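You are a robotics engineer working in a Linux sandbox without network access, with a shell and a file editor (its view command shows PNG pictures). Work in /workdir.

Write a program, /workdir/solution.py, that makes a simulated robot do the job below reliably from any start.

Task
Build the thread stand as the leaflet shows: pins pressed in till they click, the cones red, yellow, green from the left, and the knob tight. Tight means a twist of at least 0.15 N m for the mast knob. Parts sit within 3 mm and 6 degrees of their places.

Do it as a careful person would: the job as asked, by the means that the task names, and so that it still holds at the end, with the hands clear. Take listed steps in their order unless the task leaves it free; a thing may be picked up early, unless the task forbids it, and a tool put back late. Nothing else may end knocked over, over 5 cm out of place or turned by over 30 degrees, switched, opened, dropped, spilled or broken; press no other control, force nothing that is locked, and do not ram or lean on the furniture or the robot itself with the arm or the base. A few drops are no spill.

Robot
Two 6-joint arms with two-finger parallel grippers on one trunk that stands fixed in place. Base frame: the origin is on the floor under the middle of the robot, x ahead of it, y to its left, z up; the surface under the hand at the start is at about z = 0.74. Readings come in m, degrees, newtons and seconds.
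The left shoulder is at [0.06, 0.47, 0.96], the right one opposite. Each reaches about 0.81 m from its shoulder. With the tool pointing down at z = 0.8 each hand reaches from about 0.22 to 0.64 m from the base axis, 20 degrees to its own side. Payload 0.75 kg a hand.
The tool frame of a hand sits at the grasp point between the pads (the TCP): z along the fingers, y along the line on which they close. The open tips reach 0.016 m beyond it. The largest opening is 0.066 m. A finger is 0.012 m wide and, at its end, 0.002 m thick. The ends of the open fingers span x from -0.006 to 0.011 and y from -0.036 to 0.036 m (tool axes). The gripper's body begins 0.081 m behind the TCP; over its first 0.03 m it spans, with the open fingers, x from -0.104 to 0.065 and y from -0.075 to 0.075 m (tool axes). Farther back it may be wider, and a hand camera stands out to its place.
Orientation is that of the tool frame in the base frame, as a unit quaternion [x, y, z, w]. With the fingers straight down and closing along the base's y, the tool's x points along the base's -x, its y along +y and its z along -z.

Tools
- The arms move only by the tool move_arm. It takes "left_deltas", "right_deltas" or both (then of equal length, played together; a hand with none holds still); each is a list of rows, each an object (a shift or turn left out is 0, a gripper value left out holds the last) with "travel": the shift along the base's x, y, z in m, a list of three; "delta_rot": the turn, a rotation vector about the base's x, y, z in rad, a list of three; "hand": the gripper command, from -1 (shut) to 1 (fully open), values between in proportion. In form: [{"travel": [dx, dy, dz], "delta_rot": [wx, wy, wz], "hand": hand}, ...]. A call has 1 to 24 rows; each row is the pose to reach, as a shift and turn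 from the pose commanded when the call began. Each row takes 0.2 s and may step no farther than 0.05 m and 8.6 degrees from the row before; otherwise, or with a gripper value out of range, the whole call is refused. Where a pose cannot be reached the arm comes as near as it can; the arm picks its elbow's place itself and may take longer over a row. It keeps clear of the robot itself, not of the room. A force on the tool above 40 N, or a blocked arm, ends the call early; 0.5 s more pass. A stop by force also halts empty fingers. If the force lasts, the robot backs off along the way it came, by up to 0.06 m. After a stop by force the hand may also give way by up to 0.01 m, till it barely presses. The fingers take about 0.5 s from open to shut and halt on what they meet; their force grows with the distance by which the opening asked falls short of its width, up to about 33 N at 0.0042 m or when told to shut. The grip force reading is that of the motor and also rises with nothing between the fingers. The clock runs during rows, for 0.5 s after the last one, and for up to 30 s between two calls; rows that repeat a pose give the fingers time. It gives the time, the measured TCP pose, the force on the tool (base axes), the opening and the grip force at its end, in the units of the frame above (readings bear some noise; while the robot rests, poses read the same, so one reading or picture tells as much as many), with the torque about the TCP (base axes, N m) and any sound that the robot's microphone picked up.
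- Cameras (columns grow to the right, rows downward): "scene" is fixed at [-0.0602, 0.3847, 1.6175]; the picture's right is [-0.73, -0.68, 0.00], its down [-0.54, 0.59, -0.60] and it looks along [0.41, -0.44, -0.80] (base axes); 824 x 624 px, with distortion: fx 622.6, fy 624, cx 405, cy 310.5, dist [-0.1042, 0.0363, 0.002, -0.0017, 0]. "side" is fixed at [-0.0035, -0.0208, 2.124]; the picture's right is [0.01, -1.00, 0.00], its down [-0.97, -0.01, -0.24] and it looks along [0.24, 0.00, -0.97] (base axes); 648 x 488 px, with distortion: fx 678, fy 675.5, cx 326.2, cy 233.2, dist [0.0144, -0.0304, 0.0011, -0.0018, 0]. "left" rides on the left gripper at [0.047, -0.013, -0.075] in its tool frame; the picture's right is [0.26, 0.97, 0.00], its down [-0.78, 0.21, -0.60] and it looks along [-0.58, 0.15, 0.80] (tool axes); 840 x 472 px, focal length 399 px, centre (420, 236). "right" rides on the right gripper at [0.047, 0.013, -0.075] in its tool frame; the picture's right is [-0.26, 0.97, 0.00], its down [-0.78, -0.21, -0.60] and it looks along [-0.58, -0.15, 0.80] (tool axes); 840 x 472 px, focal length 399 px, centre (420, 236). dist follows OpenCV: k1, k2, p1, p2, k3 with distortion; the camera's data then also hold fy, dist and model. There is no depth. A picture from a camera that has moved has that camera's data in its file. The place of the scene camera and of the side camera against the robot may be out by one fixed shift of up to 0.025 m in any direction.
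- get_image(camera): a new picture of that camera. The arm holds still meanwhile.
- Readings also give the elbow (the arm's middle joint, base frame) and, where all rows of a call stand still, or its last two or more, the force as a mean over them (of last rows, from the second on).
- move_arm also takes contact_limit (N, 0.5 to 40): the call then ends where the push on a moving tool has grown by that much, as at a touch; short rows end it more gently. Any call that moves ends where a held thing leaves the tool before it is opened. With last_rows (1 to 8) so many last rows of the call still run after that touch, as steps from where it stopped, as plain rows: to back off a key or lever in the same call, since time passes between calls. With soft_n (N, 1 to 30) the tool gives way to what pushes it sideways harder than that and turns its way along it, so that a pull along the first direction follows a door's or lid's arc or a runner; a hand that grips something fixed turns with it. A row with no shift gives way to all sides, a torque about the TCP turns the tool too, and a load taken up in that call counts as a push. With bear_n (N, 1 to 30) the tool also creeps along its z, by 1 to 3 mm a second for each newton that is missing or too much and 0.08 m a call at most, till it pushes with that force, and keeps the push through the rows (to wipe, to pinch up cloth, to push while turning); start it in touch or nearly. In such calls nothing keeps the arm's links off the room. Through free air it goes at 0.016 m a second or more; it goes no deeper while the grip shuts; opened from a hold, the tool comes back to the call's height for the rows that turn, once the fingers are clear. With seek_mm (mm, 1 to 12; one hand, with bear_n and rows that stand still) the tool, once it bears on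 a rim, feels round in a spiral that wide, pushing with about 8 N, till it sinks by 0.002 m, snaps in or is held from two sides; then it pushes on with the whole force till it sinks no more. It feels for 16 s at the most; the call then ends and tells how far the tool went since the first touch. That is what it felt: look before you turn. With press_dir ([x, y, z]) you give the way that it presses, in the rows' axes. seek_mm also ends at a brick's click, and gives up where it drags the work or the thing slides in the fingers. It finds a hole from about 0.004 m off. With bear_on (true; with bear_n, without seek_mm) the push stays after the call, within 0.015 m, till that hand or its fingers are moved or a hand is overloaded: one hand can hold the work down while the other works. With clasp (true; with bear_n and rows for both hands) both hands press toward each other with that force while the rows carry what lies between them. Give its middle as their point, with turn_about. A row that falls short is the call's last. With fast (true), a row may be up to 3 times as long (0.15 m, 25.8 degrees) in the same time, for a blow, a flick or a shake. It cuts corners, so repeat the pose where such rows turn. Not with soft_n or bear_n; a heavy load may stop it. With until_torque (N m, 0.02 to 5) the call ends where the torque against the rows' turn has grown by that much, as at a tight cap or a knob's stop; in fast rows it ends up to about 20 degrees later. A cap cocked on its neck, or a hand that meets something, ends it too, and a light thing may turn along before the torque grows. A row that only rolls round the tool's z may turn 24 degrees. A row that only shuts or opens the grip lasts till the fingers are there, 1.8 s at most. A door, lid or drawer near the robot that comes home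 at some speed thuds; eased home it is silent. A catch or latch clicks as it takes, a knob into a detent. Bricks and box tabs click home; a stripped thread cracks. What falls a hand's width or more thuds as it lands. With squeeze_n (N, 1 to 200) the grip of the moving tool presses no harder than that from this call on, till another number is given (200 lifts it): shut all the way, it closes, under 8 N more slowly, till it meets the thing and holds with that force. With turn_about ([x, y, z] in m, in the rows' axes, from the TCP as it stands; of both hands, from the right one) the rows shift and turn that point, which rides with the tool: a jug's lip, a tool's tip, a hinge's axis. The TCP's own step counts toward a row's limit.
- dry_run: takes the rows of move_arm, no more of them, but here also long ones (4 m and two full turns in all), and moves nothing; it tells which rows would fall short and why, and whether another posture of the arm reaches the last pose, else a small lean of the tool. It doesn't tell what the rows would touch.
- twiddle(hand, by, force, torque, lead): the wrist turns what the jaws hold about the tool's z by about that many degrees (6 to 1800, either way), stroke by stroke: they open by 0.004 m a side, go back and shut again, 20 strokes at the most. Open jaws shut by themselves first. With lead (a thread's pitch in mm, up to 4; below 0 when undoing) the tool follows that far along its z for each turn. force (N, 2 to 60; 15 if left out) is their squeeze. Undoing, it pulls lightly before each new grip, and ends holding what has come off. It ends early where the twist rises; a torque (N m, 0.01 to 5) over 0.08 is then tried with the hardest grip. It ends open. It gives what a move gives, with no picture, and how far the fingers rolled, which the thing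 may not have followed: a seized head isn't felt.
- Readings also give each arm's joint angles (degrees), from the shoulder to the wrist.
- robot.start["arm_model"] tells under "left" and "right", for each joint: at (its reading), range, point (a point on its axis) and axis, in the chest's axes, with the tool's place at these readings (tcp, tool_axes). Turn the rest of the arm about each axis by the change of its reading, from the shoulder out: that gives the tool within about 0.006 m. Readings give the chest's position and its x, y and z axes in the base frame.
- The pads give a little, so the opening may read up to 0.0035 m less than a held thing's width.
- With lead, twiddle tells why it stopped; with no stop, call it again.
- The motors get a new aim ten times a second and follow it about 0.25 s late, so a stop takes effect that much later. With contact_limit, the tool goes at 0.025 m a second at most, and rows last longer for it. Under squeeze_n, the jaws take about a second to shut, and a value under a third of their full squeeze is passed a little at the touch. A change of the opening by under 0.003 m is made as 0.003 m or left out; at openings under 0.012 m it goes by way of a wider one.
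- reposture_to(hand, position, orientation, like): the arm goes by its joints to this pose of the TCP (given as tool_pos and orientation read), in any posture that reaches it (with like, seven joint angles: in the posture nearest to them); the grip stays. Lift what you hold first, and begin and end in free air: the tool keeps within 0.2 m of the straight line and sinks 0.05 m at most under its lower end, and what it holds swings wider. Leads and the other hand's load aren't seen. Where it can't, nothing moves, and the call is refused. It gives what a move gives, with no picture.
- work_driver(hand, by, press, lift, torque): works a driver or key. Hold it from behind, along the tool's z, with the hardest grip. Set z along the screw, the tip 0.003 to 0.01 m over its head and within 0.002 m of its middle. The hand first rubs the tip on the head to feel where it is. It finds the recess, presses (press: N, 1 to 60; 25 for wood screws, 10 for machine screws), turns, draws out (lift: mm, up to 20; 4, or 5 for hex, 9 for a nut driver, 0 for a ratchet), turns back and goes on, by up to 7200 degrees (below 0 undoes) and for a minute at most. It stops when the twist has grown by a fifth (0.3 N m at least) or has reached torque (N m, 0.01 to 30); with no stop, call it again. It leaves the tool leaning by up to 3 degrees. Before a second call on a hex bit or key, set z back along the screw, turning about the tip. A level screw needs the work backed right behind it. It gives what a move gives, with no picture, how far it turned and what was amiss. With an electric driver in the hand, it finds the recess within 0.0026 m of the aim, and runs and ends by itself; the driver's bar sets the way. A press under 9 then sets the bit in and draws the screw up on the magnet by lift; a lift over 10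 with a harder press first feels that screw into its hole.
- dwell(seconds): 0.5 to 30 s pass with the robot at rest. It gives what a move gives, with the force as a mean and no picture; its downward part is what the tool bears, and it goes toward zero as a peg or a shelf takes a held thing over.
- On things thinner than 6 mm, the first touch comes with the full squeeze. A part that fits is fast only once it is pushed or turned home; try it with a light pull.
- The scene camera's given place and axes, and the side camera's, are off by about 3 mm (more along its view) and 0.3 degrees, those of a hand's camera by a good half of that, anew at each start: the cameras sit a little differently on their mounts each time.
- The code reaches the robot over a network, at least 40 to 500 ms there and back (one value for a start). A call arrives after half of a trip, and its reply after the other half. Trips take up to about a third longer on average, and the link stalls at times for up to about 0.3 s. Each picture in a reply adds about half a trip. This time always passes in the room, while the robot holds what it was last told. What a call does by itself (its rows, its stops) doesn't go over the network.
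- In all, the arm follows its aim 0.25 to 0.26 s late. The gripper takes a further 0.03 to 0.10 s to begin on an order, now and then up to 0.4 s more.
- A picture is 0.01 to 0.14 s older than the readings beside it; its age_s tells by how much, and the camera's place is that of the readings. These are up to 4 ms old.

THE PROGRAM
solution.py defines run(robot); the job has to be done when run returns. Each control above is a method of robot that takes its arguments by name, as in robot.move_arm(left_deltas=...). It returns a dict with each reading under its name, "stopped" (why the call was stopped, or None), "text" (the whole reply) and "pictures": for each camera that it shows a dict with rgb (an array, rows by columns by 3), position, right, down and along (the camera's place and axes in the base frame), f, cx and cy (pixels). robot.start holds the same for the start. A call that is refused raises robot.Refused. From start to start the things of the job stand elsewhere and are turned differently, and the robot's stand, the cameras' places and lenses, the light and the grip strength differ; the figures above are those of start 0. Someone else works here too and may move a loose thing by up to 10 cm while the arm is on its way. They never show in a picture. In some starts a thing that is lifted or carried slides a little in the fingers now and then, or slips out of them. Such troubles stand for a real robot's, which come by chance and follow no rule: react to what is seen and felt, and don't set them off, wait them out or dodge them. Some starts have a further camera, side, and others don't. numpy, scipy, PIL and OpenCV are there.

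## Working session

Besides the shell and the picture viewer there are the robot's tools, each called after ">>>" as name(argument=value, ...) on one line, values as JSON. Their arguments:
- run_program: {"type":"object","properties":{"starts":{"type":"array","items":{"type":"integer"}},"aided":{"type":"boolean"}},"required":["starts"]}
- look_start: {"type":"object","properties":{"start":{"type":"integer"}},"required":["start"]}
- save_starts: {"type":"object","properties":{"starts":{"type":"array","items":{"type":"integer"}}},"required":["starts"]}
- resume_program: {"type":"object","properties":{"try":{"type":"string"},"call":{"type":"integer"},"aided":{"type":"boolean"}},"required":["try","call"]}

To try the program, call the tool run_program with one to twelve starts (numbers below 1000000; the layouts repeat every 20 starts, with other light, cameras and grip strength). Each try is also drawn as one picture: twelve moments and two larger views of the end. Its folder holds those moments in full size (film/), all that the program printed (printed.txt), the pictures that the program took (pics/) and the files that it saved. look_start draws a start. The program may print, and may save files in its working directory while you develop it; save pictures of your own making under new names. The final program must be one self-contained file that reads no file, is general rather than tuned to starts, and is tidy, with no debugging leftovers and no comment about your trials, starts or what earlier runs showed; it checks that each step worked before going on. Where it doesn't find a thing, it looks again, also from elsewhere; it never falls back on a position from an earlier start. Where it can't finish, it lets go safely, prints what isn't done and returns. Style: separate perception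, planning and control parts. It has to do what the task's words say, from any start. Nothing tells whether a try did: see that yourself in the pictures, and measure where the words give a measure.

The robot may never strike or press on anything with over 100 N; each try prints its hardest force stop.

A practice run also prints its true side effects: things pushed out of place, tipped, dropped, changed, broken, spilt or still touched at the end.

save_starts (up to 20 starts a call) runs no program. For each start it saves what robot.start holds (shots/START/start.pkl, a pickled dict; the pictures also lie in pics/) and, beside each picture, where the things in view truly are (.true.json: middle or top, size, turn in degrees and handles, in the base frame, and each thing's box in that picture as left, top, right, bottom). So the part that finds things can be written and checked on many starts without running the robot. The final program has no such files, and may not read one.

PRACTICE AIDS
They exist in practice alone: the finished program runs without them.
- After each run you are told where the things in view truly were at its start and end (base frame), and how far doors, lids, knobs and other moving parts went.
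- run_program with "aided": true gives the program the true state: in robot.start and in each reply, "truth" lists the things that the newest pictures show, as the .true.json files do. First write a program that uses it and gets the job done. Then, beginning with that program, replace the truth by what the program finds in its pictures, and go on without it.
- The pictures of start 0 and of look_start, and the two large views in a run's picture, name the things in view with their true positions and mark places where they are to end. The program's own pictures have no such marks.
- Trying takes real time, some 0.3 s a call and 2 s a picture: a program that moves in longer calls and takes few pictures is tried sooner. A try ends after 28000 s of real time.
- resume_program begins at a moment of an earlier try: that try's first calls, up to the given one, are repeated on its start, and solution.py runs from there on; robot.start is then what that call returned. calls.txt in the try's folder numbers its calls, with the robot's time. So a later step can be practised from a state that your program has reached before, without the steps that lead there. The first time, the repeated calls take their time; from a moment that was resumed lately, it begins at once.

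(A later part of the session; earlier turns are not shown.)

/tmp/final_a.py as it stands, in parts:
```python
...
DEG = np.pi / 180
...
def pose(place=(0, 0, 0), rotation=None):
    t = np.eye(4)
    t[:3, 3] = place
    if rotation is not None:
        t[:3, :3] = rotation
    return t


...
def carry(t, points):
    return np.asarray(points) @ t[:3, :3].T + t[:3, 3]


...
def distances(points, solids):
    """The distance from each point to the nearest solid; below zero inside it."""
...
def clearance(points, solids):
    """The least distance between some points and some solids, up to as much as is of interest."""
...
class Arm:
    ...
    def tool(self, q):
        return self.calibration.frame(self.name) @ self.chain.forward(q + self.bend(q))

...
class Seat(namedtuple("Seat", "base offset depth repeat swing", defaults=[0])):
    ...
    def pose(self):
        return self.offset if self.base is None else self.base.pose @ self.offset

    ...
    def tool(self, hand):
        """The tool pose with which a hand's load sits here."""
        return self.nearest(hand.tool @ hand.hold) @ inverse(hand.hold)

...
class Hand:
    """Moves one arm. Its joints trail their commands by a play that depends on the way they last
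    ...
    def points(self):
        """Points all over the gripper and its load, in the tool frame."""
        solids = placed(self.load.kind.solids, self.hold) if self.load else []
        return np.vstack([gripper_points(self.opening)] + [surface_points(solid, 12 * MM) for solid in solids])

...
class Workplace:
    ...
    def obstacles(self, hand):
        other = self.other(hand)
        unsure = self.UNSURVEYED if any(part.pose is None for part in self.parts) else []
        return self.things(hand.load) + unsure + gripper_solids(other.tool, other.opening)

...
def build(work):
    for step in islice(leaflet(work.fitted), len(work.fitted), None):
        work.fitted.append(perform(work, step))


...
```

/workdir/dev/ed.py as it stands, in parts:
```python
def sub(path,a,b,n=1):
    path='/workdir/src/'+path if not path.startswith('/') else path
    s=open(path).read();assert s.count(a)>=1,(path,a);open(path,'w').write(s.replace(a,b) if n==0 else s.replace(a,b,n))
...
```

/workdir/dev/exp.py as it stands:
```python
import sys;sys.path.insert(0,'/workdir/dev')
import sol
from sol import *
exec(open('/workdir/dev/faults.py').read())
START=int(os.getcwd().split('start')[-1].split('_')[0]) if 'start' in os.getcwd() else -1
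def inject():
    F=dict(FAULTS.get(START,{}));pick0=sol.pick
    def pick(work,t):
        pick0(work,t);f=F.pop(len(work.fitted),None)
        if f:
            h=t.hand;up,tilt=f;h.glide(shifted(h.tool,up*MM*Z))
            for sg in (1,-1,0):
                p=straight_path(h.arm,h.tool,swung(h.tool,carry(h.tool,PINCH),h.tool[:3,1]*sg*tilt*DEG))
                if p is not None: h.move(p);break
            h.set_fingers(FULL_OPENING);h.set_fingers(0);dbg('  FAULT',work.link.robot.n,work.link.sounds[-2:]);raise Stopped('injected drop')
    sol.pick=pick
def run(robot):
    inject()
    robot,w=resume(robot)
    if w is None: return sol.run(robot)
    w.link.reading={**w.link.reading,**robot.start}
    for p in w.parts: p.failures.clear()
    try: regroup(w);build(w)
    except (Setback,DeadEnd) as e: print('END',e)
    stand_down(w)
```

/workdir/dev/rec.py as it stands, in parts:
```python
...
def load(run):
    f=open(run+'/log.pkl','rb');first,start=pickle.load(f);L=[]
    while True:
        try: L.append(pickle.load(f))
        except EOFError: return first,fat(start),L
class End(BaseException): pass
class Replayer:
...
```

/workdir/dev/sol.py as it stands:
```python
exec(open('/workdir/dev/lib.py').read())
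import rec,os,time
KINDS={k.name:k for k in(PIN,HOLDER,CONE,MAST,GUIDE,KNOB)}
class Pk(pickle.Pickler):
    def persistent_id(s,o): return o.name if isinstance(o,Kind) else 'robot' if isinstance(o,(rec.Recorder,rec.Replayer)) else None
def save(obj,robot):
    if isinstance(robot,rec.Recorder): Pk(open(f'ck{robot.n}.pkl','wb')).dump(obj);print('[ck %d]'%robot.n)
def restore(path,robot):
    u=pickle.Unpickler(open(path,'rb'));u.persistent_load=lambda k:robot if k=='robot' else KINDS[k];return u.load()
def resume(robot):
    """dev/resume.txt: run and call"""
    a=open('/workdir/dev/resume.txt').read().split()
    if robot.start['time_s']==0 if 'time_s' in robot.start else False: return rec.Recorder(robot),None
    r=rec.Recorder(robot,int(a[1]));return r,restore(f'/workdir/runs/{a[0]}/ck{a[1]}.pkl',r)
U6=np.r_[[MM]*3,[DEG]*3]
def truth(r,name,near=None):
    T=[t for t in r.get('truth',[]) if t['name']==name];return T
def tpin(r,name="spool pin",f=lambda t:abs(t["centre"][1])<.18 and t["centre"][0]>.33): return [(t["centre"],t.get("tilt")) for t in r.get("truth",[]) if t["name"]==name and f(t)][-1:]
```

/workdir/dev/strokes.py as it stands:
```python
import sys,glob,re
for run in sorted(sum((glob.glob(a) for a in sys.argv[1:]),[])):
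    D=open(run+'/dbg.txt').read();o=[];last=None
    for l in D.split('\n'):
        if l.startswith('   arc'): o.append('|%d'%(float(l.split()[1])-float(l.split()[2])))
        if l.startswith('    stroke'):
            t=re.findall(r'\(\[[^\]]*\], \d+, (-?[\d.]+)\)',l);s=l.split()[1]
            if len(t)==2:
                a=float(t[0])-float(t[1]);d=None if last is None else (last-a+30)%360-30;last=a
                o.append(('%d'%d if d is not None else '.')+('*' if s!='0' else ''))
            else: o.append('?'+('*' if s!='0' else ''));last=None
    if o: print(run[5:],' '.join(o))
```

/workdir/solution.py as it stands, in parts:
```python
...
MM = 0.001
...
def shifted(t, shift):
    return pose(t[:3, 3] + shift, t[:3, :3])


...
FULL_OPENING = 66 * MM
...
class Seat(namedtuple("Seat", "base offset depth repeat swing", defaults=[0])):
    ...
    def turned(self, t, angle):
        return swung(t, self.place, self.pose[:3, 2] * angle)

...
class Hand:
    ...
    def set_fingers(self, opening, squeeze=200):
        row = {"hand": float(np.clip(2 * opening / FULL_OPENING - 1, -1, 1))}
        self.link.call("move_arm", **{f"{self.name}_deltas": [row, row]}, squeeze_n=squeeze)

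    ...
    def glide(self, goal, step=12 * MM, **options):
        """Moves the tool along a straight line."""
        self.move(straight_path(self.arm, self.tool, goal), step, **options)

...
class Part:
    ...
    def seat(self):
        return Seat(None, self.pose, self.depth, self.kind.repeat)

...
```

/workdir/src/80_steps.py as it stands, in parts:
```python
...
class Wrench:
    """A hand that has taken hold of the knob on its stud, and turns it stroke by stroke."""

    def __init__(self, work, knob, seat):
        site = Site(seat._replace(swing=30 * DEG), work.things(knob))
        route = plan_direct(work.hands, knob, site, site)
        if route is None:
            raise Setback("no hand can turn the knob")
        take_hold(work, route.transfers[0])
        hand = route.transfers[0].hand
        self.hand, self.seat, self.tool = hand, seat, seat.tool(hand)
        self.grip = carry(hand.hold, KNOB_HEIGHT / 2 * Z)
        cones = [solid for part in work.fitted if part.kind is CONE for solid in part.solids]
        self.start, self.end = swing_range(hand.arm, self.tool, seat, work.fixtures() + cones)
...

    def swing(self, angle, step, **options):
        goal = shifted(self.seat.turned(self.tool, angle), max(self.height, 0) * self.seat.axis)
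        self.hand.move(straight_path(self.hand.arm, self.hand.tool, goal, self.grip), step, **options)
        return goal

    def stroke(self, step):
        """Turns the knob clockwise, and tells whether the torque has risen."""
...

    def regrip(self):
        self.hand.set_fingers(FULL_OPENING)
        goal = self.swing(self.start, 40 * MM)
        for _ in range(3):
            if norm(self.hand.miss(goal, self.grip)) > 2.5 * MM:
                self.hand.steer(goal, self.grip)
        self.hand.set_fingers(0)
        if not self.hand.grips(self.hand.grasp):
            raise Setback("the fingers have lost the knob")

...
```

View /tmp/m.png

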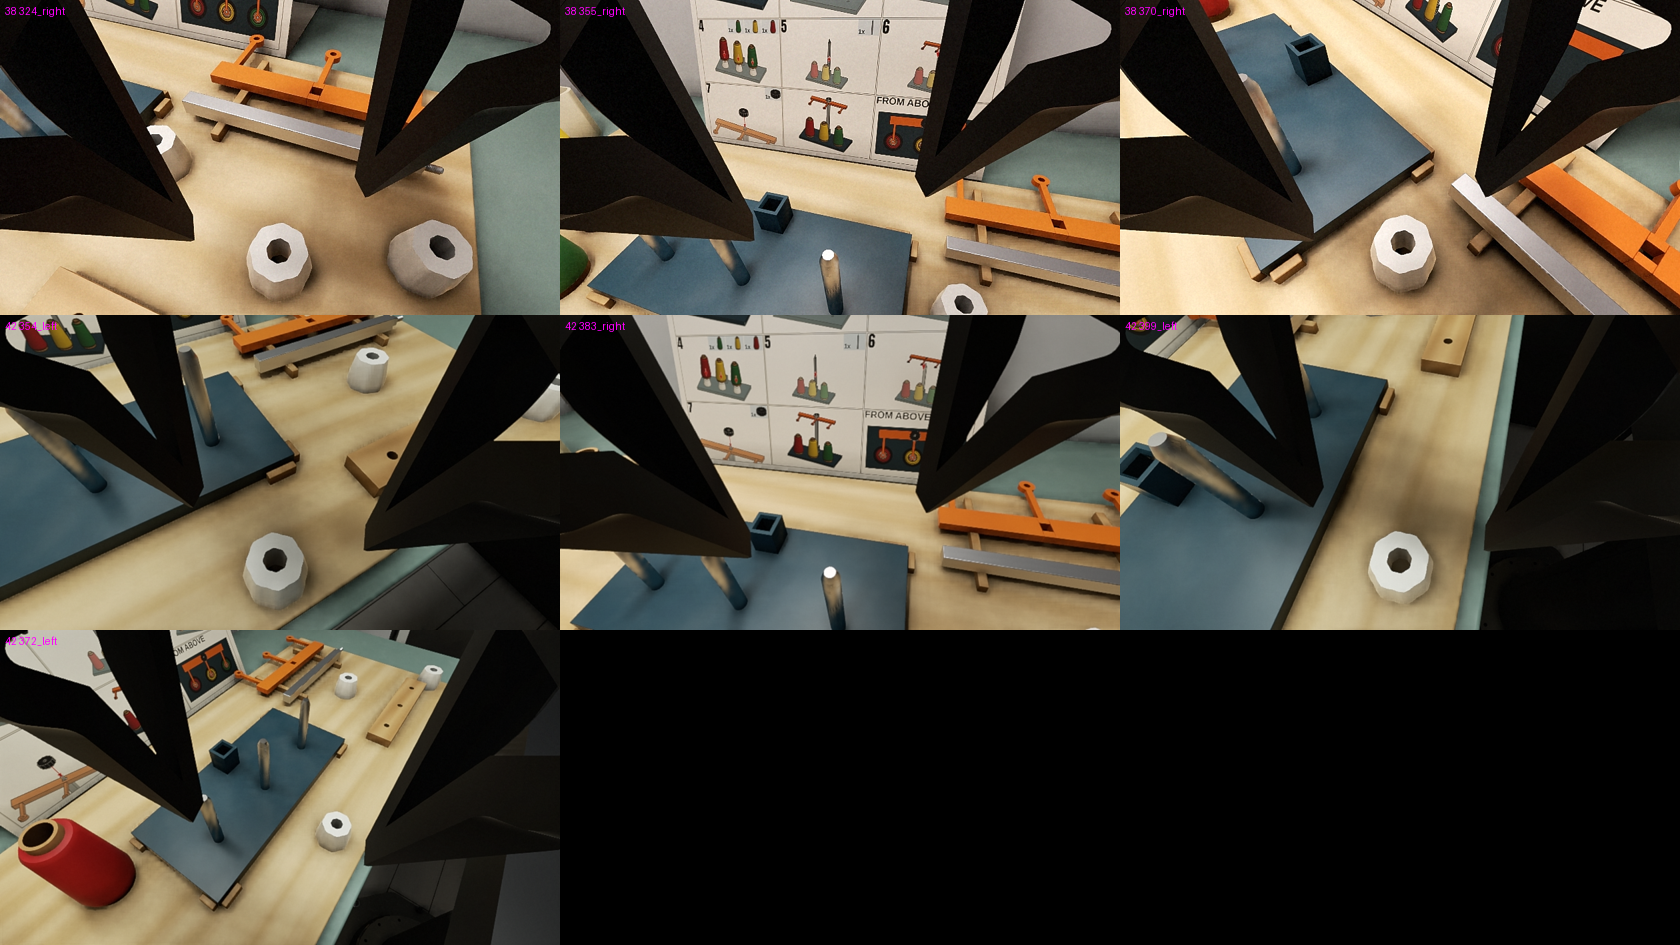

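```bash
cd /workdir; python - <<'E'
import sys;sys.path.insert(0,'dev')
from ed import *
sub('80_steps.py','''turns it stroke by stroke."""

    def __init__''','''turns it stroke by stroke."""

    HOP = 12 * MM                                         # by which it rises for the way back

    def __init__''')
sub('80_steps.py','''    def swing(self, angle, step, **options):
        goal = shifted(self.seat.turned(self.tool, angle), max(self.height, 0) * self.seat.axis)
''','''    def swing(self, angle, step, lift=0, **options):
        goal = shifted(self.seat.turned(self.tool, angle), (max(self.height, 0) + lift) * self.seat.axis)
''')
sub('80_steps.py','''    def regrip(self):
        self.hand.set_fingers(FULL_OPENING)
        goal = self.swing(self.start, 40 * MM)
''','''    def regrip(self):
        """Opens the fingers, swings them back well above the guide, and grips the knob again."""
        self.hand.set_fingers(FULL_OPENING)
        self.hand.glide(shifted(self.hand.tool, self.HOP * self.seat.axis), 8 * MM)
        self.swing(self.start, 40 * MM, self.HOP)
        goal = self.swing(self.start, 8 * MM)
''')
E
sed -n '/^class Wrench/,/def tighten/p' src/80_steps.py | head -50; echo "exec(open('/workdir/dev/exp.py').read())" > solution.py; cat dev/resume.txt
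```

```text
class Wrench:
    """A hand that has taken hold of the knob on its stud, and turns it stroke by stroke."""

    HOP = 12 * MM                                         # by which it rises for the way back

    def __init__(self, work, knob, seat):
        site = Site(seat._replace(swing=30 * DEG), work.things(knob))
        route = plan_direct(work.hands, knob, site, site)
        if route is None:
            raise Setback("no hand can turn the knob")
        take_hold(work, route.transfers[0])
        hand = route.transfers[0].hand
        self.hand, self.seat, self.tool = hand, seat, seat.tool(hand)
        self.grip = carry(hand.hold, KNOB_HEIGHT / 2 * Z)
        cones = [solid for part in work.fitted if part.kind is CONE for solid in part.solids]
        self.start, self.end = swing_range(hand.arm, self.tool, seat, work.fixtures() + cones)
        self.height = 0                                   # of the knob over its seat

    def swing(self, angle, step, lift=0, **options):
        goal = shifted(self.seat.turned(self.tool, angle), (max(self.height, 0) + lift) * self.seat.axis)
        self.hand.move(straight_path(self.hand.arm, self.hand.tool, goal, self.grip), step, **options)
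        return goal

    def stroke(self, step):
        """Turns the knob clockwise, and tells whether the torque has risen."""
        try:
            self.swing(self.end, step, until_torque=TIGHT)
        except Stopped as stop:
            if "torque" not in str(stop):
                raise
            return True
        self.height -= PITCH * (self.start - self.end) / (2 * np.pi)
        return False

    def regrip(self):
        """Opens the fingers, swings them back well above the guide, and grips the knob again."""
        self.hand.set_fingers(FULL_OPENING)
        self.hand.glide(shifted(self.hand.tool, self.HOP * self.seat.axis), 8 * MM)
        self.swing(self.start, 40 * MM, self.HOP)
        goal = self.swing(self.start, 8 * MM)
        for _ in range(3):
            if norm(self.hand.miss(goal, self.grip)) > 2.5 * MM:
                self.hand.steer(goal, self.grip)
        self.hand.set_fingers(0)
        if not self.hand.grips(self.hand.grasp):
            raise Setback("the fingers have lost the knob")

    def tighten(self):
040_start28 947
```

>>> run_program(starts=[46,47,33,30,31,28], aided=true)

```text
start 46: the program ran to its end; ended at 2128 s after 1043 calls; force stops 0; side effects: none; picture: runs/046_start46/film.png
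truly, at the start (base frame, m): cone holder middle [0.422, -0.105, 0.764], turned 93.0 degrees; serger cone middle [0.418, 0.356, 0.801], turned 77.0 degrees; cone holder middle [0.429, -0.186, 0.764], turned 99.0 degrees; serger cone middle [0.582, 0.382, 0.801], turned 145.0 degrees; cone holder middle [0.356, -0.29, 0.764], turned 113.0 degrees; serger cone middle [0.391, 0.281, 0.801], turned 88.0 degrees; square mast middle [0.48, -0.188, 0.766], turned -2.0 degrees; thread guide middle [0.559, -0.185, 0.763], turned 90.0 degrees; spool pin middle [0.32, -0.12, 0.795], turned -90.0 degrees; spool pin middle [0.32, -0.18, 0.795], turned -90.0 degrees; spool pin middle [0.32, -0.24, 0.795], turned -90.0 degrees; mast knob middle [0.33, 0.39, 0.757], turned -90.0 degrees; stand base middle [0.422, 0.08, 0.772], turned -90.0 degrees; cone stand board middle [0.43, 0.08, 0.751], turned -90.0 degrees; thread stand leaflet middle [0.675, 0.08, 0.883], turned -90.0 degrees
truly, at the end (base frame, m): cone holder middle [0.402, 0.165, 0.78], turned 91.0 degrees; serger cone middle [0.402, 0.165, 0.817], turned 48.0 degrees; cone holder middle [0.402, 0.081, 0.78], turned -168.0 degrees; serger cone middle [0.402, 0.08, 0.817], turned 130.0 degrees; cone holder middle [0.402, -0.004, 0.78], turned -136.0 degrees; serger cone middle [0.402, -0.004, 0.817], turned 28.0 degrees; square mast middle [0.466, 0.08, 0.868], turned 90.0 degrees; thread guide middle [0.436, 0.08, 0.954], turned -90.0 degrees; spool pin middle [0.402, 0.08, 0.798], turned -132.0 degrees; spool pin middle [0.402, -0.005, 0.798], turned -44.0 degrees; mast knob middle [0.466, 0.08, 0.967], turned 119.0 degrees; orange t-shirt middle [0.421, 0.626, 0.777], its own corners (two of the hem, then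 the upper outer ends) [[0.425, 0.547, 0.746], [0.417, 0.619, 0.746], [0.519, 0.675, 0.746], [0.344, 0.571, 0.746]], the middle of its top edge [0.444, 0.71, 0.75], 20% lying open; dryer basket middle [0.43, 0.623, 0.785], turned 0.0 degrees
The thread stand is built.

start 47: the program ran to its end; ended at 2137 s after 1035 calls; force stops 0; side effects: none; picture: runs/046_start47/film.png
truly, at the start (base frame, m): cone holder middle [0.348, -0.144, 0.764], turned -78.0 degrees; serger cone middle [0.428, 0.256, 0.801], turned 88.0 degrees; cone holder middle [0.38, -0.232, 0.764], turned 9.0 degrees; serger cone middle [0.501, 0.287, 0.801], turned 89.0 degrees; cone holder middle [0.321, -0.329, 0.764], turned -141.0 degrees; serger cone middle [0.321, 0.238, 0.801], turned -105.0 degrees; square mast middle [0.43, -0.238, 0.766], turned 3.0 degrees; thread guide middle [0.509, -0.235, 0.763], turned 90.0 degrees; spool pin middle [0.27, -0.17, 0.795], turned -90.0 degrees; spool pin middle [0.27, -0.23, 0.795], turned -90.0 degrees; spool pin middle [0.27, -0.29, 0.795], turned -90.0 degrees; mast knob middle [0.346, 0.311, 0.757], turned -54.0 degrees; stand base middle [0.372, 0.03, 0.772], turned -90.0 degrees; cone stand board middle [0.38, 0.03, 0.751], turned -90.0 degrees; thread stand leaflet middle [0.627, 0.041, 0.883], turned -90.0 degrees
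truly, at the end (base frame, m): cone holder middle [0.353, 0.114, 0.78], turned 163.0 degrees; serger cone middle [0.353, 0.115, 0.817], turned 72.0 degrees; cone holder middle [0.352, 0.031, 0.78], turned 102.0 degrees; serger cone middle [0.352, 0.03, 0.817], turned 58.0 degrees; cone holder middle [0.352, -0.054, 0.78], turned -119.0 degrees; serger cone middle [0.353, -0.054, 0.817], turned -75.0 degrees; square mast middle [0.415, 0.03, 0.868], turned 0.0 degrees; thread guide middle [0.386, 0.03, 0.954], turned -91.0 degrees; spool pin middle [0.352, 0.115, 0.798], turned -34.0 degrees; spool pin middle [0.352, 0.03, 0.798], turned -122.0 degrees; spool pin middle [0.352, -0.055, 0.798], turned -77.0 degrees; mast knob middle [0.415, 0.03, 0.967], turned -10.0 degrees; orange t-shirt middle [0.371, 0.576, 0.777], its own corners (two of the hem, then the upper outer ends) [[0.375, 0.497, 0.746], [0.367, 0.569, 0.746], [0.469, 0.625, 0.746], [0.294, 0.521, 0.746]], the middle of its top edge [0.394, 0.66, 0.75], 20% lying open; dryer basket middle [0.38, 0.573, 0.785], turned 0.0 degrees
Setback: the fingers closed to 0 mm on the holder
The thread stand is built.

start 33: the program ran to its end; ended at 1826 s after 1157 calls; force stops 0; side effects: none; picture: runs/046_start33/film.png
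truly, at the start (base frame, m): cone holder middle [0.395, -0.22, 0.764], turned -90.0 degrees; serger cone middle [0.425, 0.178, 0.801], turned -90.0 degrees; cone holder middle [0.395, -0.29, 0.764], turned -90.0 degrees; serger cone middle [0.52, 0.29, 0.801], turned -90.0 degrees; cone holder middle [0.395, -0.36, 0.764], turned -90.0 degrees; serger cone middle [0.34, 0.2, 0.801], turned -90.0 degrees; square mast middle [0.48, -0.288, 0.766], turned 0.0 degrees; thread guide middle [0.559, -0.285, 0.763], turned 90.0 degrees; spool pin middle [0.32, -0.22, 0.795], turned -90.0 degrees; spool pin middle [0.32, -0.28, 0.795], turned -90.0 degrees; spool pin middle [0.32, -0.34, 0.795], turned -90.0 degrees; mast knob middle [0.332, 0.309, 0.757], turned 120.0 degrees; stand base middle [0.422, -0.02, 0.772], turned -90.0 degrees; cone stand board middle [0.43, -0.02, 0.751], turned -90.0 degrees; thread stand leaflet middle [0.675, -0.02, 0.883], turned -90.0 degrees
truly, at the end (base frame, m): serger cone middle [0.403, 0.065, 0.817], turned -90.0 degrees; serger cone middle [0.402, -0.019, 0.817], turned -134.0 degrees; serger cone middle [0.402, -0.105, 0.817], turned -122.0 degrees; square mast middle [0.465, -0.02, 0.868], turned 90.0 degrees; thread guide middle [0.437, -0.02, 0.954], turned -90.0 degrees; spool pin middle [0.402, -0.02, 0.798], turned -120.0 degrees; spool pin middle [0.402, -0.105, 0.798], turned -78.0 degrees; mast knob middle [0.465, -0.02, 0.967], turned -12.0 degrees; orange t-shirt middle [0.421, 0.526, 0.777], its own corners (two of the hem, then the upper outer ends) [[0.425, 0.447, 0.746], [0.417, 0.519, 0.746], [0.519, 0.575, 0.746], [0.344, 0.471, 0.746]], the middle of its top edge [0.444, 0.61, 0.75], 20% lying open;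 dryer basket middle [0.43, 0.523, 0.785], turned 0.0 degrees
Setback: the yellow cone is 1.9 mm and 1 degrees off
The thread stand is built.

start 30: the program ran to its end; ended at 2501 s after 1487 calls; force stops 0; side effects: none; picture: runs/046_start30/film.png
truly, at the start (base frame, m): cone holder middle [0.422, -0.213, 0.764], turned 138.0 degrees; serger cone middle [0.43, 0.247, 0.801], turned 130.0 degrees; cone holder middle [0.43, -0.277, 0.764], turned -74.0 degrees; serger cone middle [0.52, 0.29, 0.801], turned -90.0 degrees; cone holder middle [0.397, -0.349, 0.764], turned -90.0 degrees; serger cone middle [0.32, 0.192, 0.801], turned -147.0 degrees; square mast middle [0.48, -0.288, 0.766], turned -2.0 degrees; thread guide middle [0.559, -0.285, 0.763], turned 90.0 degrees; spool pin middle [0.32, -0.22, 0.795], turned -90.0 degrees; spool pin middle [0.32, -0.28, 0.795], turned -90.0 degrees; spool pin middle [0.32, -0.34, 0.795], turned -90.0 degrees; mast knob middle [0.33, 0.29, 0.757], turned -90.0 degrees; stand base middle [0.422, -0.02, 0.772], turned -90.0 degrees; cone stand board middle [0.43, -0.02, 0.751], turned -90.0 degrees; thread stand leaflet middle [0.675, -0.02, 0.883], turned -90.0 degrees
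truly, at the end (base frame, m): cone holder middle [0.402, 0.066, 0.78], turned 107.0 degrees; serger cone middle [0.401, 0.065, 0.817], turned 117.0 degrees; cone holder middle [0.402, -0.02, 0.78], turned -160.0 degrees; serger cone middle [0.402, -0.018, 0.817], turned -134.0 degrees; cone holder middle [0.402, -0.105, 0.78], turned -41.0 degrees; serger cone middle [0.401, -0.106, 0.817], turned -178.0 degrees; square mast middle [0.465, -0.02, 0.868], turned -3.0 degrees; thread guide middle [0.436, -0.02, 0.954], turned -90.0 degrees; spool pin middle [0.402, 0.065, 0.798], turned -17.0 degrees; spool pin middle [0.402, -0.02, 0.798], turned -45.0 degrees; spool pin middle [0.402, -0.105, 0.798], turned -77.0 degrees; mast knob middle [0.465, -0.02, 0.967], turned 158.0 degrees; orange t-shirt middle [0.421, 0.526, 0.777], its own corners (two of the hem, then the upper outer ends) [[0.425, 0.447, 0.746], [0.417, 0.519, 0.746], [0.519, 0.575, 0.746], [0.344, 0.471, 0.746]], the middle of its top edge [0.444, 0.61, 0.75], 20% lying open; dryer basket middle [0.43, 0.523, 0.785], turned 0.0 degrees
Setback: the left arm stopped in row 8 (left hand): the held thing left the tool; the commanded pose is now the measured one
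Setback: the right arm stopped in row 10 (right hand): the held thing left the tool; the commanded pose is now the measured one
Setback: the left arm has no way to its goal
Setback: the left arm has no way to its goal
Setback: the left arm has no way to its goal
Setback: the left arm has no way to its goal
Setback: the left arm has no way to its goal
The thread stand is built.

start 31: the program ran to its end; ended at 1697 s after 1042 calls; force stops 0; side effects: none; picture: runs/046_start31/film.png
truly, at the start (base frame, m): cone holder middle [0.345, -0.12, 0.764], turned -90.0 degrees; serger cone middle [0.419, 0.291, 0.801], turned -167.0 degrees; cone holder middle [0.345, -0.19, 0.764], turned -90.0 degrees; serger cone middle [0.462, 0.405, 0.801], turned -63.0 degrees; cone holder middle [0.315, -0.273, 0.764], turned -100.0 degrees; serger cone middle [0.276, 0.315, 0.801], turned 171.0 degrees; square mast middle [0.43, -0.188, 0.766], turned -1.0 degrees; thread guide middle [0.509, -0.185, 0.763], turned 90.0 degrees; spool pin middle [0.27, -0.12, 0.795], turned -90.0 degrees; spool pin middle [0.27, -0.18, 0.795], turned -90.0 degrees; spool pin middle [0.27, -0.24, 0.795], turned -90.0 degrees; mast knob middle [0.334, 0.401, 0.757], turned 39.0 degrees; stand base middle [0.372, 0.08, 0.772], turned -90.0 degrees; cone stand board middle [0.38, 0.08, 0.751], turned -90.0 degrees; thread stand leaflet middle [0.625, 0.08, 0.883], turned -90.0 degrees
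truly, at the end (base frame, m): cone holder middle [0.352, 0.081, 0.78], turned -168.0 degrees; serger cone middle [0.352, 0.165, 0.817], turned 177.0 degrees; cone holder middle [0.353, 0.165, 0.78], turned 164.0 degrees; serger cone middle [0.351, 0.081, 0.817], turned -108.0 degrees; cone holder middle [0.352, -0.004, 0.78], turned -75.0 degrees; serger cone middle [0.351, -0.003, 0.817], turned -131.0 degrees; square mast middle [0.415, 0.08, 0.868], turned 90.0 degrees; thread guide middle [0.386, 0.08, 0.954], turned -90.0 degrees; spool pin middle [0.352, 0.165, 0.798], turned -102.0 degrees; spool pin middle [0.352, 0.08, 0.798], turned -152.0 degrees; spool pin middle [0.352, -0.005, 0.798], turned -75.0 degrees; mast knob middle [0.415, 0.08, 0.967], turned -129.0 degrees; orange t-shirt middle [0.371, 0.626, 0.777], its own corners (two of the hem, then the upper outer ends) [[0.375, 0.547, 0.746], [0.367, 0.619, 0.746], [0.469, 0.675, 0.746], [0.294, 0.571, 0.746]], the middle of its top edge [0.394, 0.71, 0.75], 20% lying open; dryer basket middle [0.38, 0.623, 0.785], turned 0.0 degrees
The thread stand is built.

start 28: the program ran to its end; ended at 1896 s after 1019 calls; force stops 0; side effects: none; picture: runs/046_start28/film.png
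truly, at the start (base frame, m): cone holder middle [0.337, -0.144, 0.764], turned -117.0 degrees; serger cone middle [0.441, 0.237, 0.801], turned 26.0 degrees; cone holder middle [0.345, -0.24, 0.764], turned -90.0 degrees; serger cone middle [0.529, 0.316, 0.801], turned 30.0 degrees; cone holder middle [0.345, -0.31, 0.764], turned -90.0 degrees; serger cone middle [0.328, 0.252, 0.801], turned -148.0 degrees; square mast middle [0.43, -0.238, 0.766], turned 2.0 degrees; thread guide middle [0.509, -0.235, 0.763], turned 90.0 degrees; spool pin middle [0.27, -0.17, 0.795], turned -90.0 degrees; spool pin middle [0.27, -0.23, 0.795], turned -90.0 degrees; spool pin middle [0.27, -0.29, 0.795], turned -90.0 degrees; mast knob middle [0.332, 0.338, 0.757], turned -138.0 degrees; stand base middle [0.372, 0.03, 0.772], turned -90.0 degrees; cone stand board middle [0.38, 0.03, 0.751], turned -90.0 degrees; thread stand leaflet middle [0.625, 0.03, 0.883], turned -90.0 degrees
truly, at the end (base frame, m): cone holder middle [0.353, 0.03, 0.78], turned -120.0 degrees; serger cone middle [0.351, 0.116, 0.817], turned -9.0 degrees; cone holder middle [0.352, 0.115, 0.78], turned -152.0 degrees; serger cone middle [0.352, 0.032, 0.817], turned 0.0 degrees; cone holder middle [0.352, -0.054, 0.78], turned -74.0 degrees; serger cone middle [0.351, -0.054, 0.817], turned -104.0 degrees; square mast middle [0.415, 0.03, 0.868], turned -3.0 degrees; thread guide middle [0.386, 0.03, 0.954], turned -90.0 degrees; spool pin middle [0.352, 0.115, 0.798], turned -153.0 degrees; spool pin middle [0.352, 0.03, 0.798], turned -106.0 degrees; spool pin middle [0.352, -0.055, 0.798], turned -78.0 degrees; mast knob middle [0.415, 0.03, 0.967], turned 72.0 degrees; orange t-shirt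 middle [0.371, 0.576, 0.777], its own corners (two of the hem, then the upper outer ends) [[0.375, 0.497, 0.746], [0.367, 0.569, 0.746], [0.469, 0.625, 0.746], [0.294, 0.521, 0.746]], the middle of its top edge [0.394, 0.66, 0.75], 20% lying open; dryer basket middle [0.38, 0.573, 0.785], turned 0.0 degrees
Setback: the red cone is not where it should be
The thread stand is built.
```

```bash
cd /workdir; cp /tmp/final_a.py solution.py; ls runs | tail -6
```

```text
046_start28
046_start30
046_start31
046_start33
046_start46
046_start47
```

```bash
cd /workdir; grep -n "STEP\|SETBACK\|fetch\|arc\|found" runs/046_start30/dbg.txt | sed -n '18,80p' | cut -c1-200; python dev/strokes.py 'runs/046_*'; python dev/tips.py 'runs/046_*'
```

```text
244:STEP 7 cone 583 916.8
245:  fetch yellow cone left 0.41 0.36 [21.43 27.75 95.43 -1.02 42.2   8.62] [54.09 45.63 59.41  3.02 60.2  -5.41] 
315:STEP 8 cone 683 1054.0
316:  fetch green cone left 0.6 0.0 [ 46.11  18.04 110.43   1.77  51.76   1.46] [62.39 42.69 66.71  1.86 70.82  2.75] ('relay', array([-124.,   20.,    0.]), array([0., 0., 1.]))
317:  fetch green cone right 0.6 0.0 [62.08 42.58 66.98  2.79 70.6   1.48] [45.87 36.08 75.85  2.59 68.25  0.56] 
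358:STEP 9 mast 777 1197.4
359:  fetch mast right 0.14 0.04 [  0.18  36.54 103.44  51.52  50.62  53.64] [ 61.59  37.88  75.79 -60.23  55.07  94.93] 
381:STEP 10 thread guide 836 1289.6
382:  fetch thread guide right 1.15 0.92 [ 30.6   55.19  58.84 -16.    79.03 -54.23] [ 39.25  37.88  53.85  20.16  74.57 126.48] 
385:  SETBACK 851 the right arm stopped in row 10 (right hand): the held thing left the tool; the commanded pose is now the measured one
389:   found thread guide 0.91 [ 101.65 -184.12    8.52] 5.104026345994931 s046
390:  fetch thread guide right 8.76 0.92 [ 20.56  41.75  84.39  23.21  47.47 104.35] [ 34.56  58.42  54.3   24.57  56.37 113.44] ('relay', array([ 96., -16.,   0.]), array([0., 0., 1.]))
391:  fetch thread guide left 8.76 2.91 [ 36.11  64.2   48.47  42.15  50.45 104.56] [23.66 52.01 74.11 24.76 85.88 30.56] ('relay', array([-52., 236.,   0.]), array([0., 0., 1.]))
392:  fetch thread guide left 8.76 1.59 [ 55.92  27.25 122.03 -55.65  34.51 121.  ] [ 41.01  42.29  47.7   25.5   71.29 -53.12] 
407:  SETBACK 935 the left arm has no way to its goal
420:  fetch thread guide left 7.58 3.66 [ 35.31  63.69  49.73  43.04  50.45 103.48] [23.11 53.04 71.87 24.42 87.14 30.65] ('relay', array([-52., 236.,   0.]), array([0., 0., 1.]))
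421:  fetch thread guide left 7.58 1.59 [ 55.94  27.23 122.03 -55.6   34.53 121.  ] [ 41.02  42.27  47.71  25.47  71.29 -53.07] 
424:  SETBACK 969 the left arm has no way to its goal
436:  fetch thread guide left 8.58 4.71 [ 34.6   63.27  50.67  43.78  50.72 102.01] [22.57 54.14 69.52 24.11 88.45 30.75] ('relay', array([-52., 236.,   0.]), array([0., 0., 1.]))
437:  fetch thread guide left 8.58 1.59 [ 55.95  27.22 122.02 -55.57  34.54 121.  ] [ 41.02  42.25  47.72  25.45  71.29 -53.03] 
440:  SETBACK 1007 the left arm has no way to its goal
448:  fetch thread guide left 12.26 5.19 [ 35.72  64.93  43.91  31.96  56.65 112.22] [23.69 49.85 74.66 20.5  80.49 31.77] ('relay', array([-52., 236.,   0.]), array([0., 0., 1.]))
449:  fetch thread guide left 12.26 1.59 [ 55.96  27.21 122.01 -55.55  34.55 121.01] [ 41.02  42.25  47.73  25.43  71.29 -53.01] 
452:  SETBACK 1041 the left arm has no way to its goal
463:  fetch thread guide left 12.94 4.71 [ 34.46  64.25  48.9   43.68  50.93 102.68] [22.57 54.11 69.55 24.1  88.44 30.78] ('relay', array([-52., 236.,   0.]), array([0., 0., 1.]))
464:  fetch thread guide left 12.94 1.59 [ 55.97  27.21 122.   -55.54  34.56 121.01] [ 41.03  42.24  47.73  25.42  71.29 -52.99] 
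467:  SETBACK 1078 the left arm has no way to its goal
478:  fetch thread guide left 13.08 5.64 [ 33.25  64.5   50.9   54.18  49.32 -86.43] [  21.64   57.77   64.6    27.15   95.93 -149.29] ('relay', array([-52., 236.,   0.]), array([0., 0., 1.]))
479:  fetch thread guide left 13.08 1.59 [ 55.97  27.21 122.   -55.53  34.56 121.01] [ 41.03  42.24  47.73  25.42  71.29 -52.97] 
524:STEP 11 knob 1192 1890.1
525:  fetch knob left 2.01 0.0 [ 32.85  20.62 125.24   1.93  34.55   3.14] [ 61.98  42.12  82.37   1.85  55.72 -27.61] ('relay', array([-136.,   56.,    0.]), array([0., 0., 1.]))
526:  fetch knob right 2.01 0.77 [ 61.21  42.65  84.84  21.19  34.4  -43.04] [ 45.18  37.92  50.79   8.37  70.35 -16.25] 
564:   arc 45.0 -40.0 7.0212037843311315
046_start28 |135 . 134 132 134 135 134 135 134 135 136 134 134 135 136 135 134 103* 1*
046_start30 |85 . 85 85 85 81 86 84 92 85 85 84 85 82 83 85 86 86 85 86 85 89 83 84 85 85 82 17* 2*
046_start31 |160 . 161 159 159 161 158 160 159 162 158 161 159 161 158 23* 1*
046_start33 |85 . 84 86 84 84 86 85 85 84 84 85 83 86 88 84 87 82 85 85 84 83 85 84 84 86 84 20* 1*
046_start46 |125 . 125 119 127 125 124 124 124 125 127 123 126 123 126 124 126 126 119* 9*
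046_start47 |125 . 122 126 127 124 123 125 125 124 124 125 125 124 125 126 125 125 111* 3*
046_start28 left lean 15 open [11 20 23 10 20 20 10 22 20 10 20 19  9 17 20 10] | shut min 9.0 aside max 2.7
046_start30 right lean 22 open [ 9 18 20 10 17 21  9 16 21  9 16 18  7 16 20  6] | shut min 5.4 aside max 4.0
046_start31 left lean  8 open [ 9 16 20  8 14 19  9 16 19  6 17 17  9 17 15  6] | shut min 5.5 aside max 2.8
046_start33 right lean 23 open [ 8 13 18  8  9 19  8 16 17  8  9 19  7 13 18  7] | shut min 4.0 aside max 4.6
046_start46 left lean 15 open [ 7 17 20  7 18 19  7 14 19  6 17 18  7 14 18  6] | shut min 6.0 aside max 4.2
046_start47 left lean 14 open [ 9 17 21  9 17 19  8 15 19 10 15 17  8 13 19  8] | shut min 7.2 aside max 3.7
```

```bash
cd /workdir; sed -n 400,426p runs/046_start30/dbg.txt | cut -c1-180; ls runs/046_start30/ck*; cat > /tmp/rp.py <<'E'
import sys;sys.path.insert(0,'/workdir/dev')
import sol,traceback
from sol import *
run='/workdir/runs/046_start30'
r=rec.Replayer(run,836);w=restore(run+'/ck836.pkl',r)
m0=Hand.move
def move(self,path,*a,**k):
    if path is None:
        print('NO WAY',r.n,[f'{f.name}:{f.lineno}' for f in traceback.extract_stack()[-6:-1]],self.q/DEG)
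        fr=sys._getframe(1)
        if fr.f_code.co_name=='travel': print(' goal',fr.f_locals['q']/DEG,[l is None for l in fr.f_locals['legs']]);pickle.dump(fr.f_locals['q'],open('/tmp/goal%d.pkl'%r.n,'wb'))
        if fr.f_code.co_name=='glide': pickle.dump(fr.f_locals['goal'],open('/tmp/goal%d.pkl'%r.n,'wb'))
        Pk(open('/tmp/w%d.pkl'%r.n,'wb')).dump(w)
        if r.n>1000: raise rec.End('enough')
    return m0(self,path,*a,**k)
Hand.move=move
sol.dbg=lambda *a:None
try: build(w)
except rec.End as e: print(e)
E
timeout 560 python /tmp/rp.py 2>&1 | tail -20
```

```text
      lower 0.0 [-0.07 -0.7   2.59] 2.7 ([0.547, -0.037, 0.756], 1, 90.0)
      lower 0.0 [-0.09 -0.41  0.31] 4.2 ([0.547, -0.037, 0.754], 1, 90.0)
      lower 0.0 [ 0.68 -0.05  0.05] 7.3 ([0.548, -0.037, 0.754], 1, 90.0)
      lower 1.0 [0.76 0.03 0.07] 8.8 ([0.548, -0.037, 0.754], 1, 90.0)
   sight thread guide 0.85 294 [ 0.45 -0.22 -0.17  0.05  0.48 -0.53] [1, 1] s049
   sight thread guide 0.7 62 [ 0.21  1.95 -0.39 -0.1  -0.03  0.06] [1] s050
   width 0.0229 hold err [-1.17 -1.97  0.33 -0.37 -0.42 -0.28]
  SETBACK 935 the left arm has no way to its goal
      lower 0.0 [ 1.29 -0.97 20.2 ] -0.3 ([0.55, -0.038, 0.774], 1, 90.0)
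      lower 0.8 [ 0.34 -0.32 18.25] -2.2 ([0.549, -0.037, 0.772], 0, 90.0)
      lower 0.0 [ 0.01  0.45 15.54] -1.6 ([0.549, -0.036, 0.769], 0, 90.0)
      lower 0.0 [ 0.73  0.23 12.57] 2.9 ([0.55, -0.036, 0.766], 1, 90.0)
      lower 0.0 [ 0.32 -0.88  9.61] 4.6 ([0.549, -0.037, 0.763], 1, 90.0)
      lower 0.0 [ 0.02 -1.35  9.88] 1.8 ([0.549, -0.038, 0.764], 1, 90.0)
      lower 0.8 [-0.5   0.1   4.44] 3.8 ([0.548, -0.036, 0.758], 1, 90.0)
      lower 0.0 [-0.63  0.39  0.84] 4.0 ([0.548, -0.036, 0.755], 0, 90.0)
      lower 0.0 [ 0.4  -0.15  0.84] 6.0 ([0.549, -0.037, 0.755], 1, 90.0)
      lower 0.8 [ 0.82 -0.27  0.46] 7.0 ([0.55, -0.037, 0.754], 0, 90.0)
      lower 1.2 [ 1.   -0.63  0.43] 8.4 ([0.55, -0.037, 0.754], 0, 90.0)
   sight thread guide 0.87 138 [ 0.7  -2.2   0.11 -0.18 -0.02  0.75] [1, 1] s051
  fetch thread guide left 7.58 3.66 [ 35.31  63.69  49.73  43.04  50.45 103.48] [23.11 53.04 71.87 24.42 87.14 30.65] ('relay', array([-52., 236.,   0.]), array([0., 0., 1.]))
  fetch thread guide left 7.58 1.59 [ 55.94  27.23 122.03 -55.6   34.53 121.  ] [ 41.02  42.27  47.71  25.47  71.29 -53.07] 
   sight thread guide 0.73 39 [ 0.14  0.01  0.11 -0.11  0.06 -0.14] [1] s052
   width 0.023 hold err [-1.09  1.38  1.05 -0.08 -0.55  0.4 ]
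  SETBACK 969 the left arm has no way to its goal
      lower 0.0 [ 0.75  0.62 13.79] 2.6 ([0.55, -0.037, 0.767], 0, 90.0)
      lower 0.4 [ 0.1  -1.68 13.39] 3.2 ([0.55, -0.039, 0.767], 0, 90.0)
runs/046_start30/ck1192.pkl
runs/046_start30/ck126.pkl
runs/046_start30/ck211.pkl
runs/046_start30/ck293.pkl
runs/046_start30/ck362.pkl
runs/046_start30/ck424.pkl
runs/046_start30/ck47.pkl
runs/046_start30/ck481.pkl
runs/046_start30/ck583.pkl
runs/046_start30/ck683.pkl
runs/046_start30/ck777.pkl
runs/046_start30/ck836.pkl
Setback: the right arm stopped in row 10 (right hand): the held thing left the tool; the commanded pose is now the measured one
NO WAY 935 ['perform:163', 'deliver:91', 'bring:106', 'reach:92', 'travel:86'] [ 35.83  61.21  49.62  41.5   52.71 105.6 ]
 goal [23.66 48.63 74.65 24.68 88.49 31.7 ] [True, False]
Setback: the left arm has no way to its goal
NO WAY 969 ['perform:163', 'deliver:91', 'bring:106', 'reach:92', 'travel:86'] [ 35.08  60.8   50.49  42.4   52.19 105.4 ]
 goal [23.1  49.71 72.4  24.38 89.73 31.75] [True, False]
Setback: the left arm has no way to its goal
NO WAY 1007 ['perform:163', 'deliver:91', 'bring:106', 'reach:92', 'travel:86'] [ 34.57  59.98  51.6   42.3   52.1  104.5 ]
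 goal [22.56 50.84 70.06 24.08 91.01 31.81] [True, False]
enough
```

```bash
cd /workdir; md5sum solution.py /tmp/final_a.py; cat > /tmp/np.py <<'E'
import sys;sys.path.insert(0,'/workdir/dev')
import sol
from sol import *
for n in (935,1007):
    w=restore('/tmp/w%d.pkl'%n,None);goal=pickle.load(open('/tmp/goal%d.pkl'%n,'rb'));h=w.hands[0];arm=h.arm
    pts,S=h.points(),w.obstacles(h);start=h.q
    room=lambda q:clearance(carry(arm.tool(q),pts),S)
    def worst(q):
        P=carry(arm.tool(q),pts);d=[distances(P,[s]).min() for s in S];i=int(np.argmin(d));return np.round(S[i].pose[:3,3]/MM).astype(int).tolist(),np.round(S[i].half/MM).astype(int).tolist()
    print(n,'start',room(start)/MM,worst(start),'goal',room(goal)/MM,worst(goal),len(pts),len(S))
    parts=np.linspace(0,1,25);ease=np.clip(np.minimum(parts,1-parts)/.2,0,1)
    for lift,draw in np.radians([(0,0),(4,0),(14,0),(22,25),(32,0),(45,30)]):
        along=np.clip((parts-.12)/.76,0,1) if lift else parts
        path=np.clip(start+np.outer(along,goal-start)+np.outer(ease,[0,-lift-draw,draw,0,lift,0]),arm.LOWEST-arm.SLACK,arm.HIGHEST+arm.SLACK)
        t=time.time();R=np.array([room(q) for q in path]);i=np.argmin(R)
        print('  ',round(lift/DEG),round(draw/DEG),np.round(R/MM).astype(int)[:16],worst(path[i]),'%.3f s'%(time.time()-t))
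E
python /tmp/np.py
```

```text
53de42cd97e51db44807b714bacdf192  solution.py
53de42cd97e51db44807b714bacdf192  /tmp/final_a.py
935 start 16.311832259300814 ([0, -122, 5], [71, 13, 5]) goal 25.0 ([8, 0, -50], [165, 400, 50]) 776 52
   0 0 [ 16   7  -3  -8  -7 -10  -8  -8  -9 -11 -12 -13 -13 -13 -12 -10] ([8, 0, -50], [165, 400, 50]) 0.060 s
   4 0 [ 16  19  19  21  16   8  -3  -4  -4 -11 -19 -22 -17 -21 -19  -1] ([-20, 2, 46], [26, 26, 29]) 0.061 s
   14 0 [16 20 17 13 -1 -4 -2  2 16 16 13 12 11 10 20 25] ([43, 0, 108], [7, 7, 92]) 0.057 s
   22 25 [16 15 -3 15 25 25 25 25 25 25 25 25 25 25 25 25] ([43, 0, 108], [7, 7, 92]) 0.054 s
   32 0 [16 16  2 10 25 25 25 25 25 25 25 25 25 25 25 25] ([43, 0, 108], [7, 7, 92]) 0.059 s
   45 30 [16  0 25 25 25 25 25 25 25 25 25 25 25 25 25 25] ([43, 0, 108], [7, 7, 92]) 0.059 s
1007 start 19.437625736877656 ([340, 0, 103], [100, 230, 170]) goal 25.0 ([8, 0, -50], [165, 400, 50]) 776 52
   0 0 [ 19  14   3  -4  -8  -8  -8  -8  -8  -9 -11 -12 -12 -12 -11 -10] ([8, 0, -50], [165, 400, 50]) 0.083 s
   4 0 [ 19  24  25  25  23  14   3  -3  -2  -7 -25 -21 -15 -22 -19  -3] ([-20, 2, 46], [26, 26, 29]) 0.061 s
   14 0 [19 25 25 21  5 -2 -2  1 14 19 16 14 13 12 20 25] ([43, 0, 108], [7, 7, 92]) 0.058 s
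   22 25 [19 22 -5 16 25 25 25 25 25 25 25 25 25 25 25 25] ([43, 0, 108], [7, 7, 92]) 0.055 s
   32 0 [19 25  8 14 25 25 25 25 25 25 25 25 25 25 25 25] ([43, 0, 108], [7, 7, 92]) 0.056 s
   45 30 [19  5 25 25 25 25 25 25 25 25 25 25 25 25 25 25] ([43, 0, 108], [7, 7, 92]) 0.054 s
```

```bash
cd /workdir; nproc; cat > /tmp/paths.py <<'E'
import sys;sys.path.insert(0,'/workdir/dev')
import sol,io,contextlib
from sol import *
run=sys.argv[1];r=rec.Replayer(run);cp=sol.clear_path;out=[]
def clear_path(arm,start,goal,points,solids,margin=14*MM):
    p=cp(arm,start,goal,points,solids,margin)
    room=lambda q:clearance(carry(arm.tool(q),points),solids)
    if p is None: out.append((r.n,-1,0,0,0));return p
    lift=abs((p[12]-(start+goal)/2)[4])/DEG
    fine=np.array([np.interp(np.arange(0,24.01,.25),np.arange(25),a) for a in p.T]).T
    R=np.array([room(q) for q in fine])/MM
    out.append((r.n,round(lift),R.min(),R[::4].min(),min(R[0],R[-1])));return p
sol.clear_path=clear_path;sol.dbg=lambda *a:None;sol.show=lambda *a:None
try:
    with contextlib.redirect_stdout(io.StringIO()): sol.run(r)
except rec.End as e: print(e)
from collections import Counter
print(run[-7:],len(out),'paths; lifts',sorted(Counter(o[1] for o in out).items()),'\n   tighter between samples:',[(o[0],o[1],round(o[2]),round(o[3]),round(o[4])) for o in out if o[1]>=0 and o[2]<min(o[3]-3,10)])
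E
for s in 46 47 33 30 31 28; do (OMP_NUM_THREADS=1 OPENBLAS_NUM_THREADS=1 timeout 570 python /tmp/paths.py /workdir/runs/046_start$s > /tmp/paths_$s.txt 2>&1 &) ; done; sleep 5
cat > /tmp/np2.py <<'E'
import sys;sys.path.insert(0,'/workdir/dev')
import sol
from sol import *
D=np.radians(np.random.default_rng(0).normal([0,-28,5,0,20,0],[8,8,14,12,14,12],(120,6)))
for n in (935,969,1007):
    w=restore('/tmp/w%d.pkl'%n,None);goal=pickle.load(open('/tmp/goal%d.pkl'%n,'rb'));h=w.hands[0];arm=h.arm
    pts,S=h.points(),w.obstacles(h);start=h.q;margin=14*MM
    room=lambda q:clearance(carry(arm.tool(q),pts),S)
    parts=np.linspace(0,1,75);ease=np.clip(np.minimum(parts,1-parts)/.2,0,1)
    allowed=np.where(parts<.5,min(room(start),margin),min(room(goal),margin))-2*MM;allowed=allowed+ease*(margin-allowed)
    ok=[];t=time.time()
    for i,d in enumerate(D):
        path=np.clip(start+np.outer(np.clip((parts-.12)/.76,0,1),goal-start)+np.outer(ease,d),arm.LOWEST-arm.SLACK,arm.HIGHEST+arm.SLACK)
        if all(room(q)>l for q,l in zip(path[1:-1],allowed[1:-1])): ok.append(i)
    print(n,len(ok),ok[:10],D[ok[0]]/DEG if ok else '','%.1f s'%(time.time()-t))
E
OMP_NUM_THREADS=1 python /tmp/np2.py; while pgrep -f /tmp/paths.py >/dev/null; do sleep 5; done; cat /tmp/paths_*.txt
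```

```text
2
935 28 [2, 5, 6, 9, 14, 16, 18, 21, 25, 26] [-18.6  -29.75 -12.44  -8.79  12.38  -3.8 ] 19.5 s
969 36 [2, 5, 6, 9, 14, 16, 18, 21, 24, 25] [-18.6  -29.75 -12.44  -8.79  12.38  -3.8 ] 18.9 s
1007 36 [2, 5, 6, 9, 16, 18, 21, 24, 25, 26] [-18.6  -29.75 -12.44  -8.79  12.38  -3.8 ] 22.6 s
start28 119 paths; lifts [(0, 79), (4, 12), (8, 10), (14, 9), (22, 9)] 
   tighter between samples: []
start31 110 paths; lifts [(0, 71), (4, 10), (8, 10), (14, 9), (22, 10)] 
   tighter between samples: []
start33 109 paths; lifts [(0, 68), (4, 18), (8, 8), (14, 10), (22, 5)] 
   tighter between samples: []
start46 110 paths; lifts [(0, 79), (4, 12), (8, 5), (14, 8), (22, 6)] 
   tighter between samples: []
start47 119 paths; lifts [(0, 82), (4, 12), (8, 7), (14, 8), (22, 10)] 
   tighter between samples: []
```

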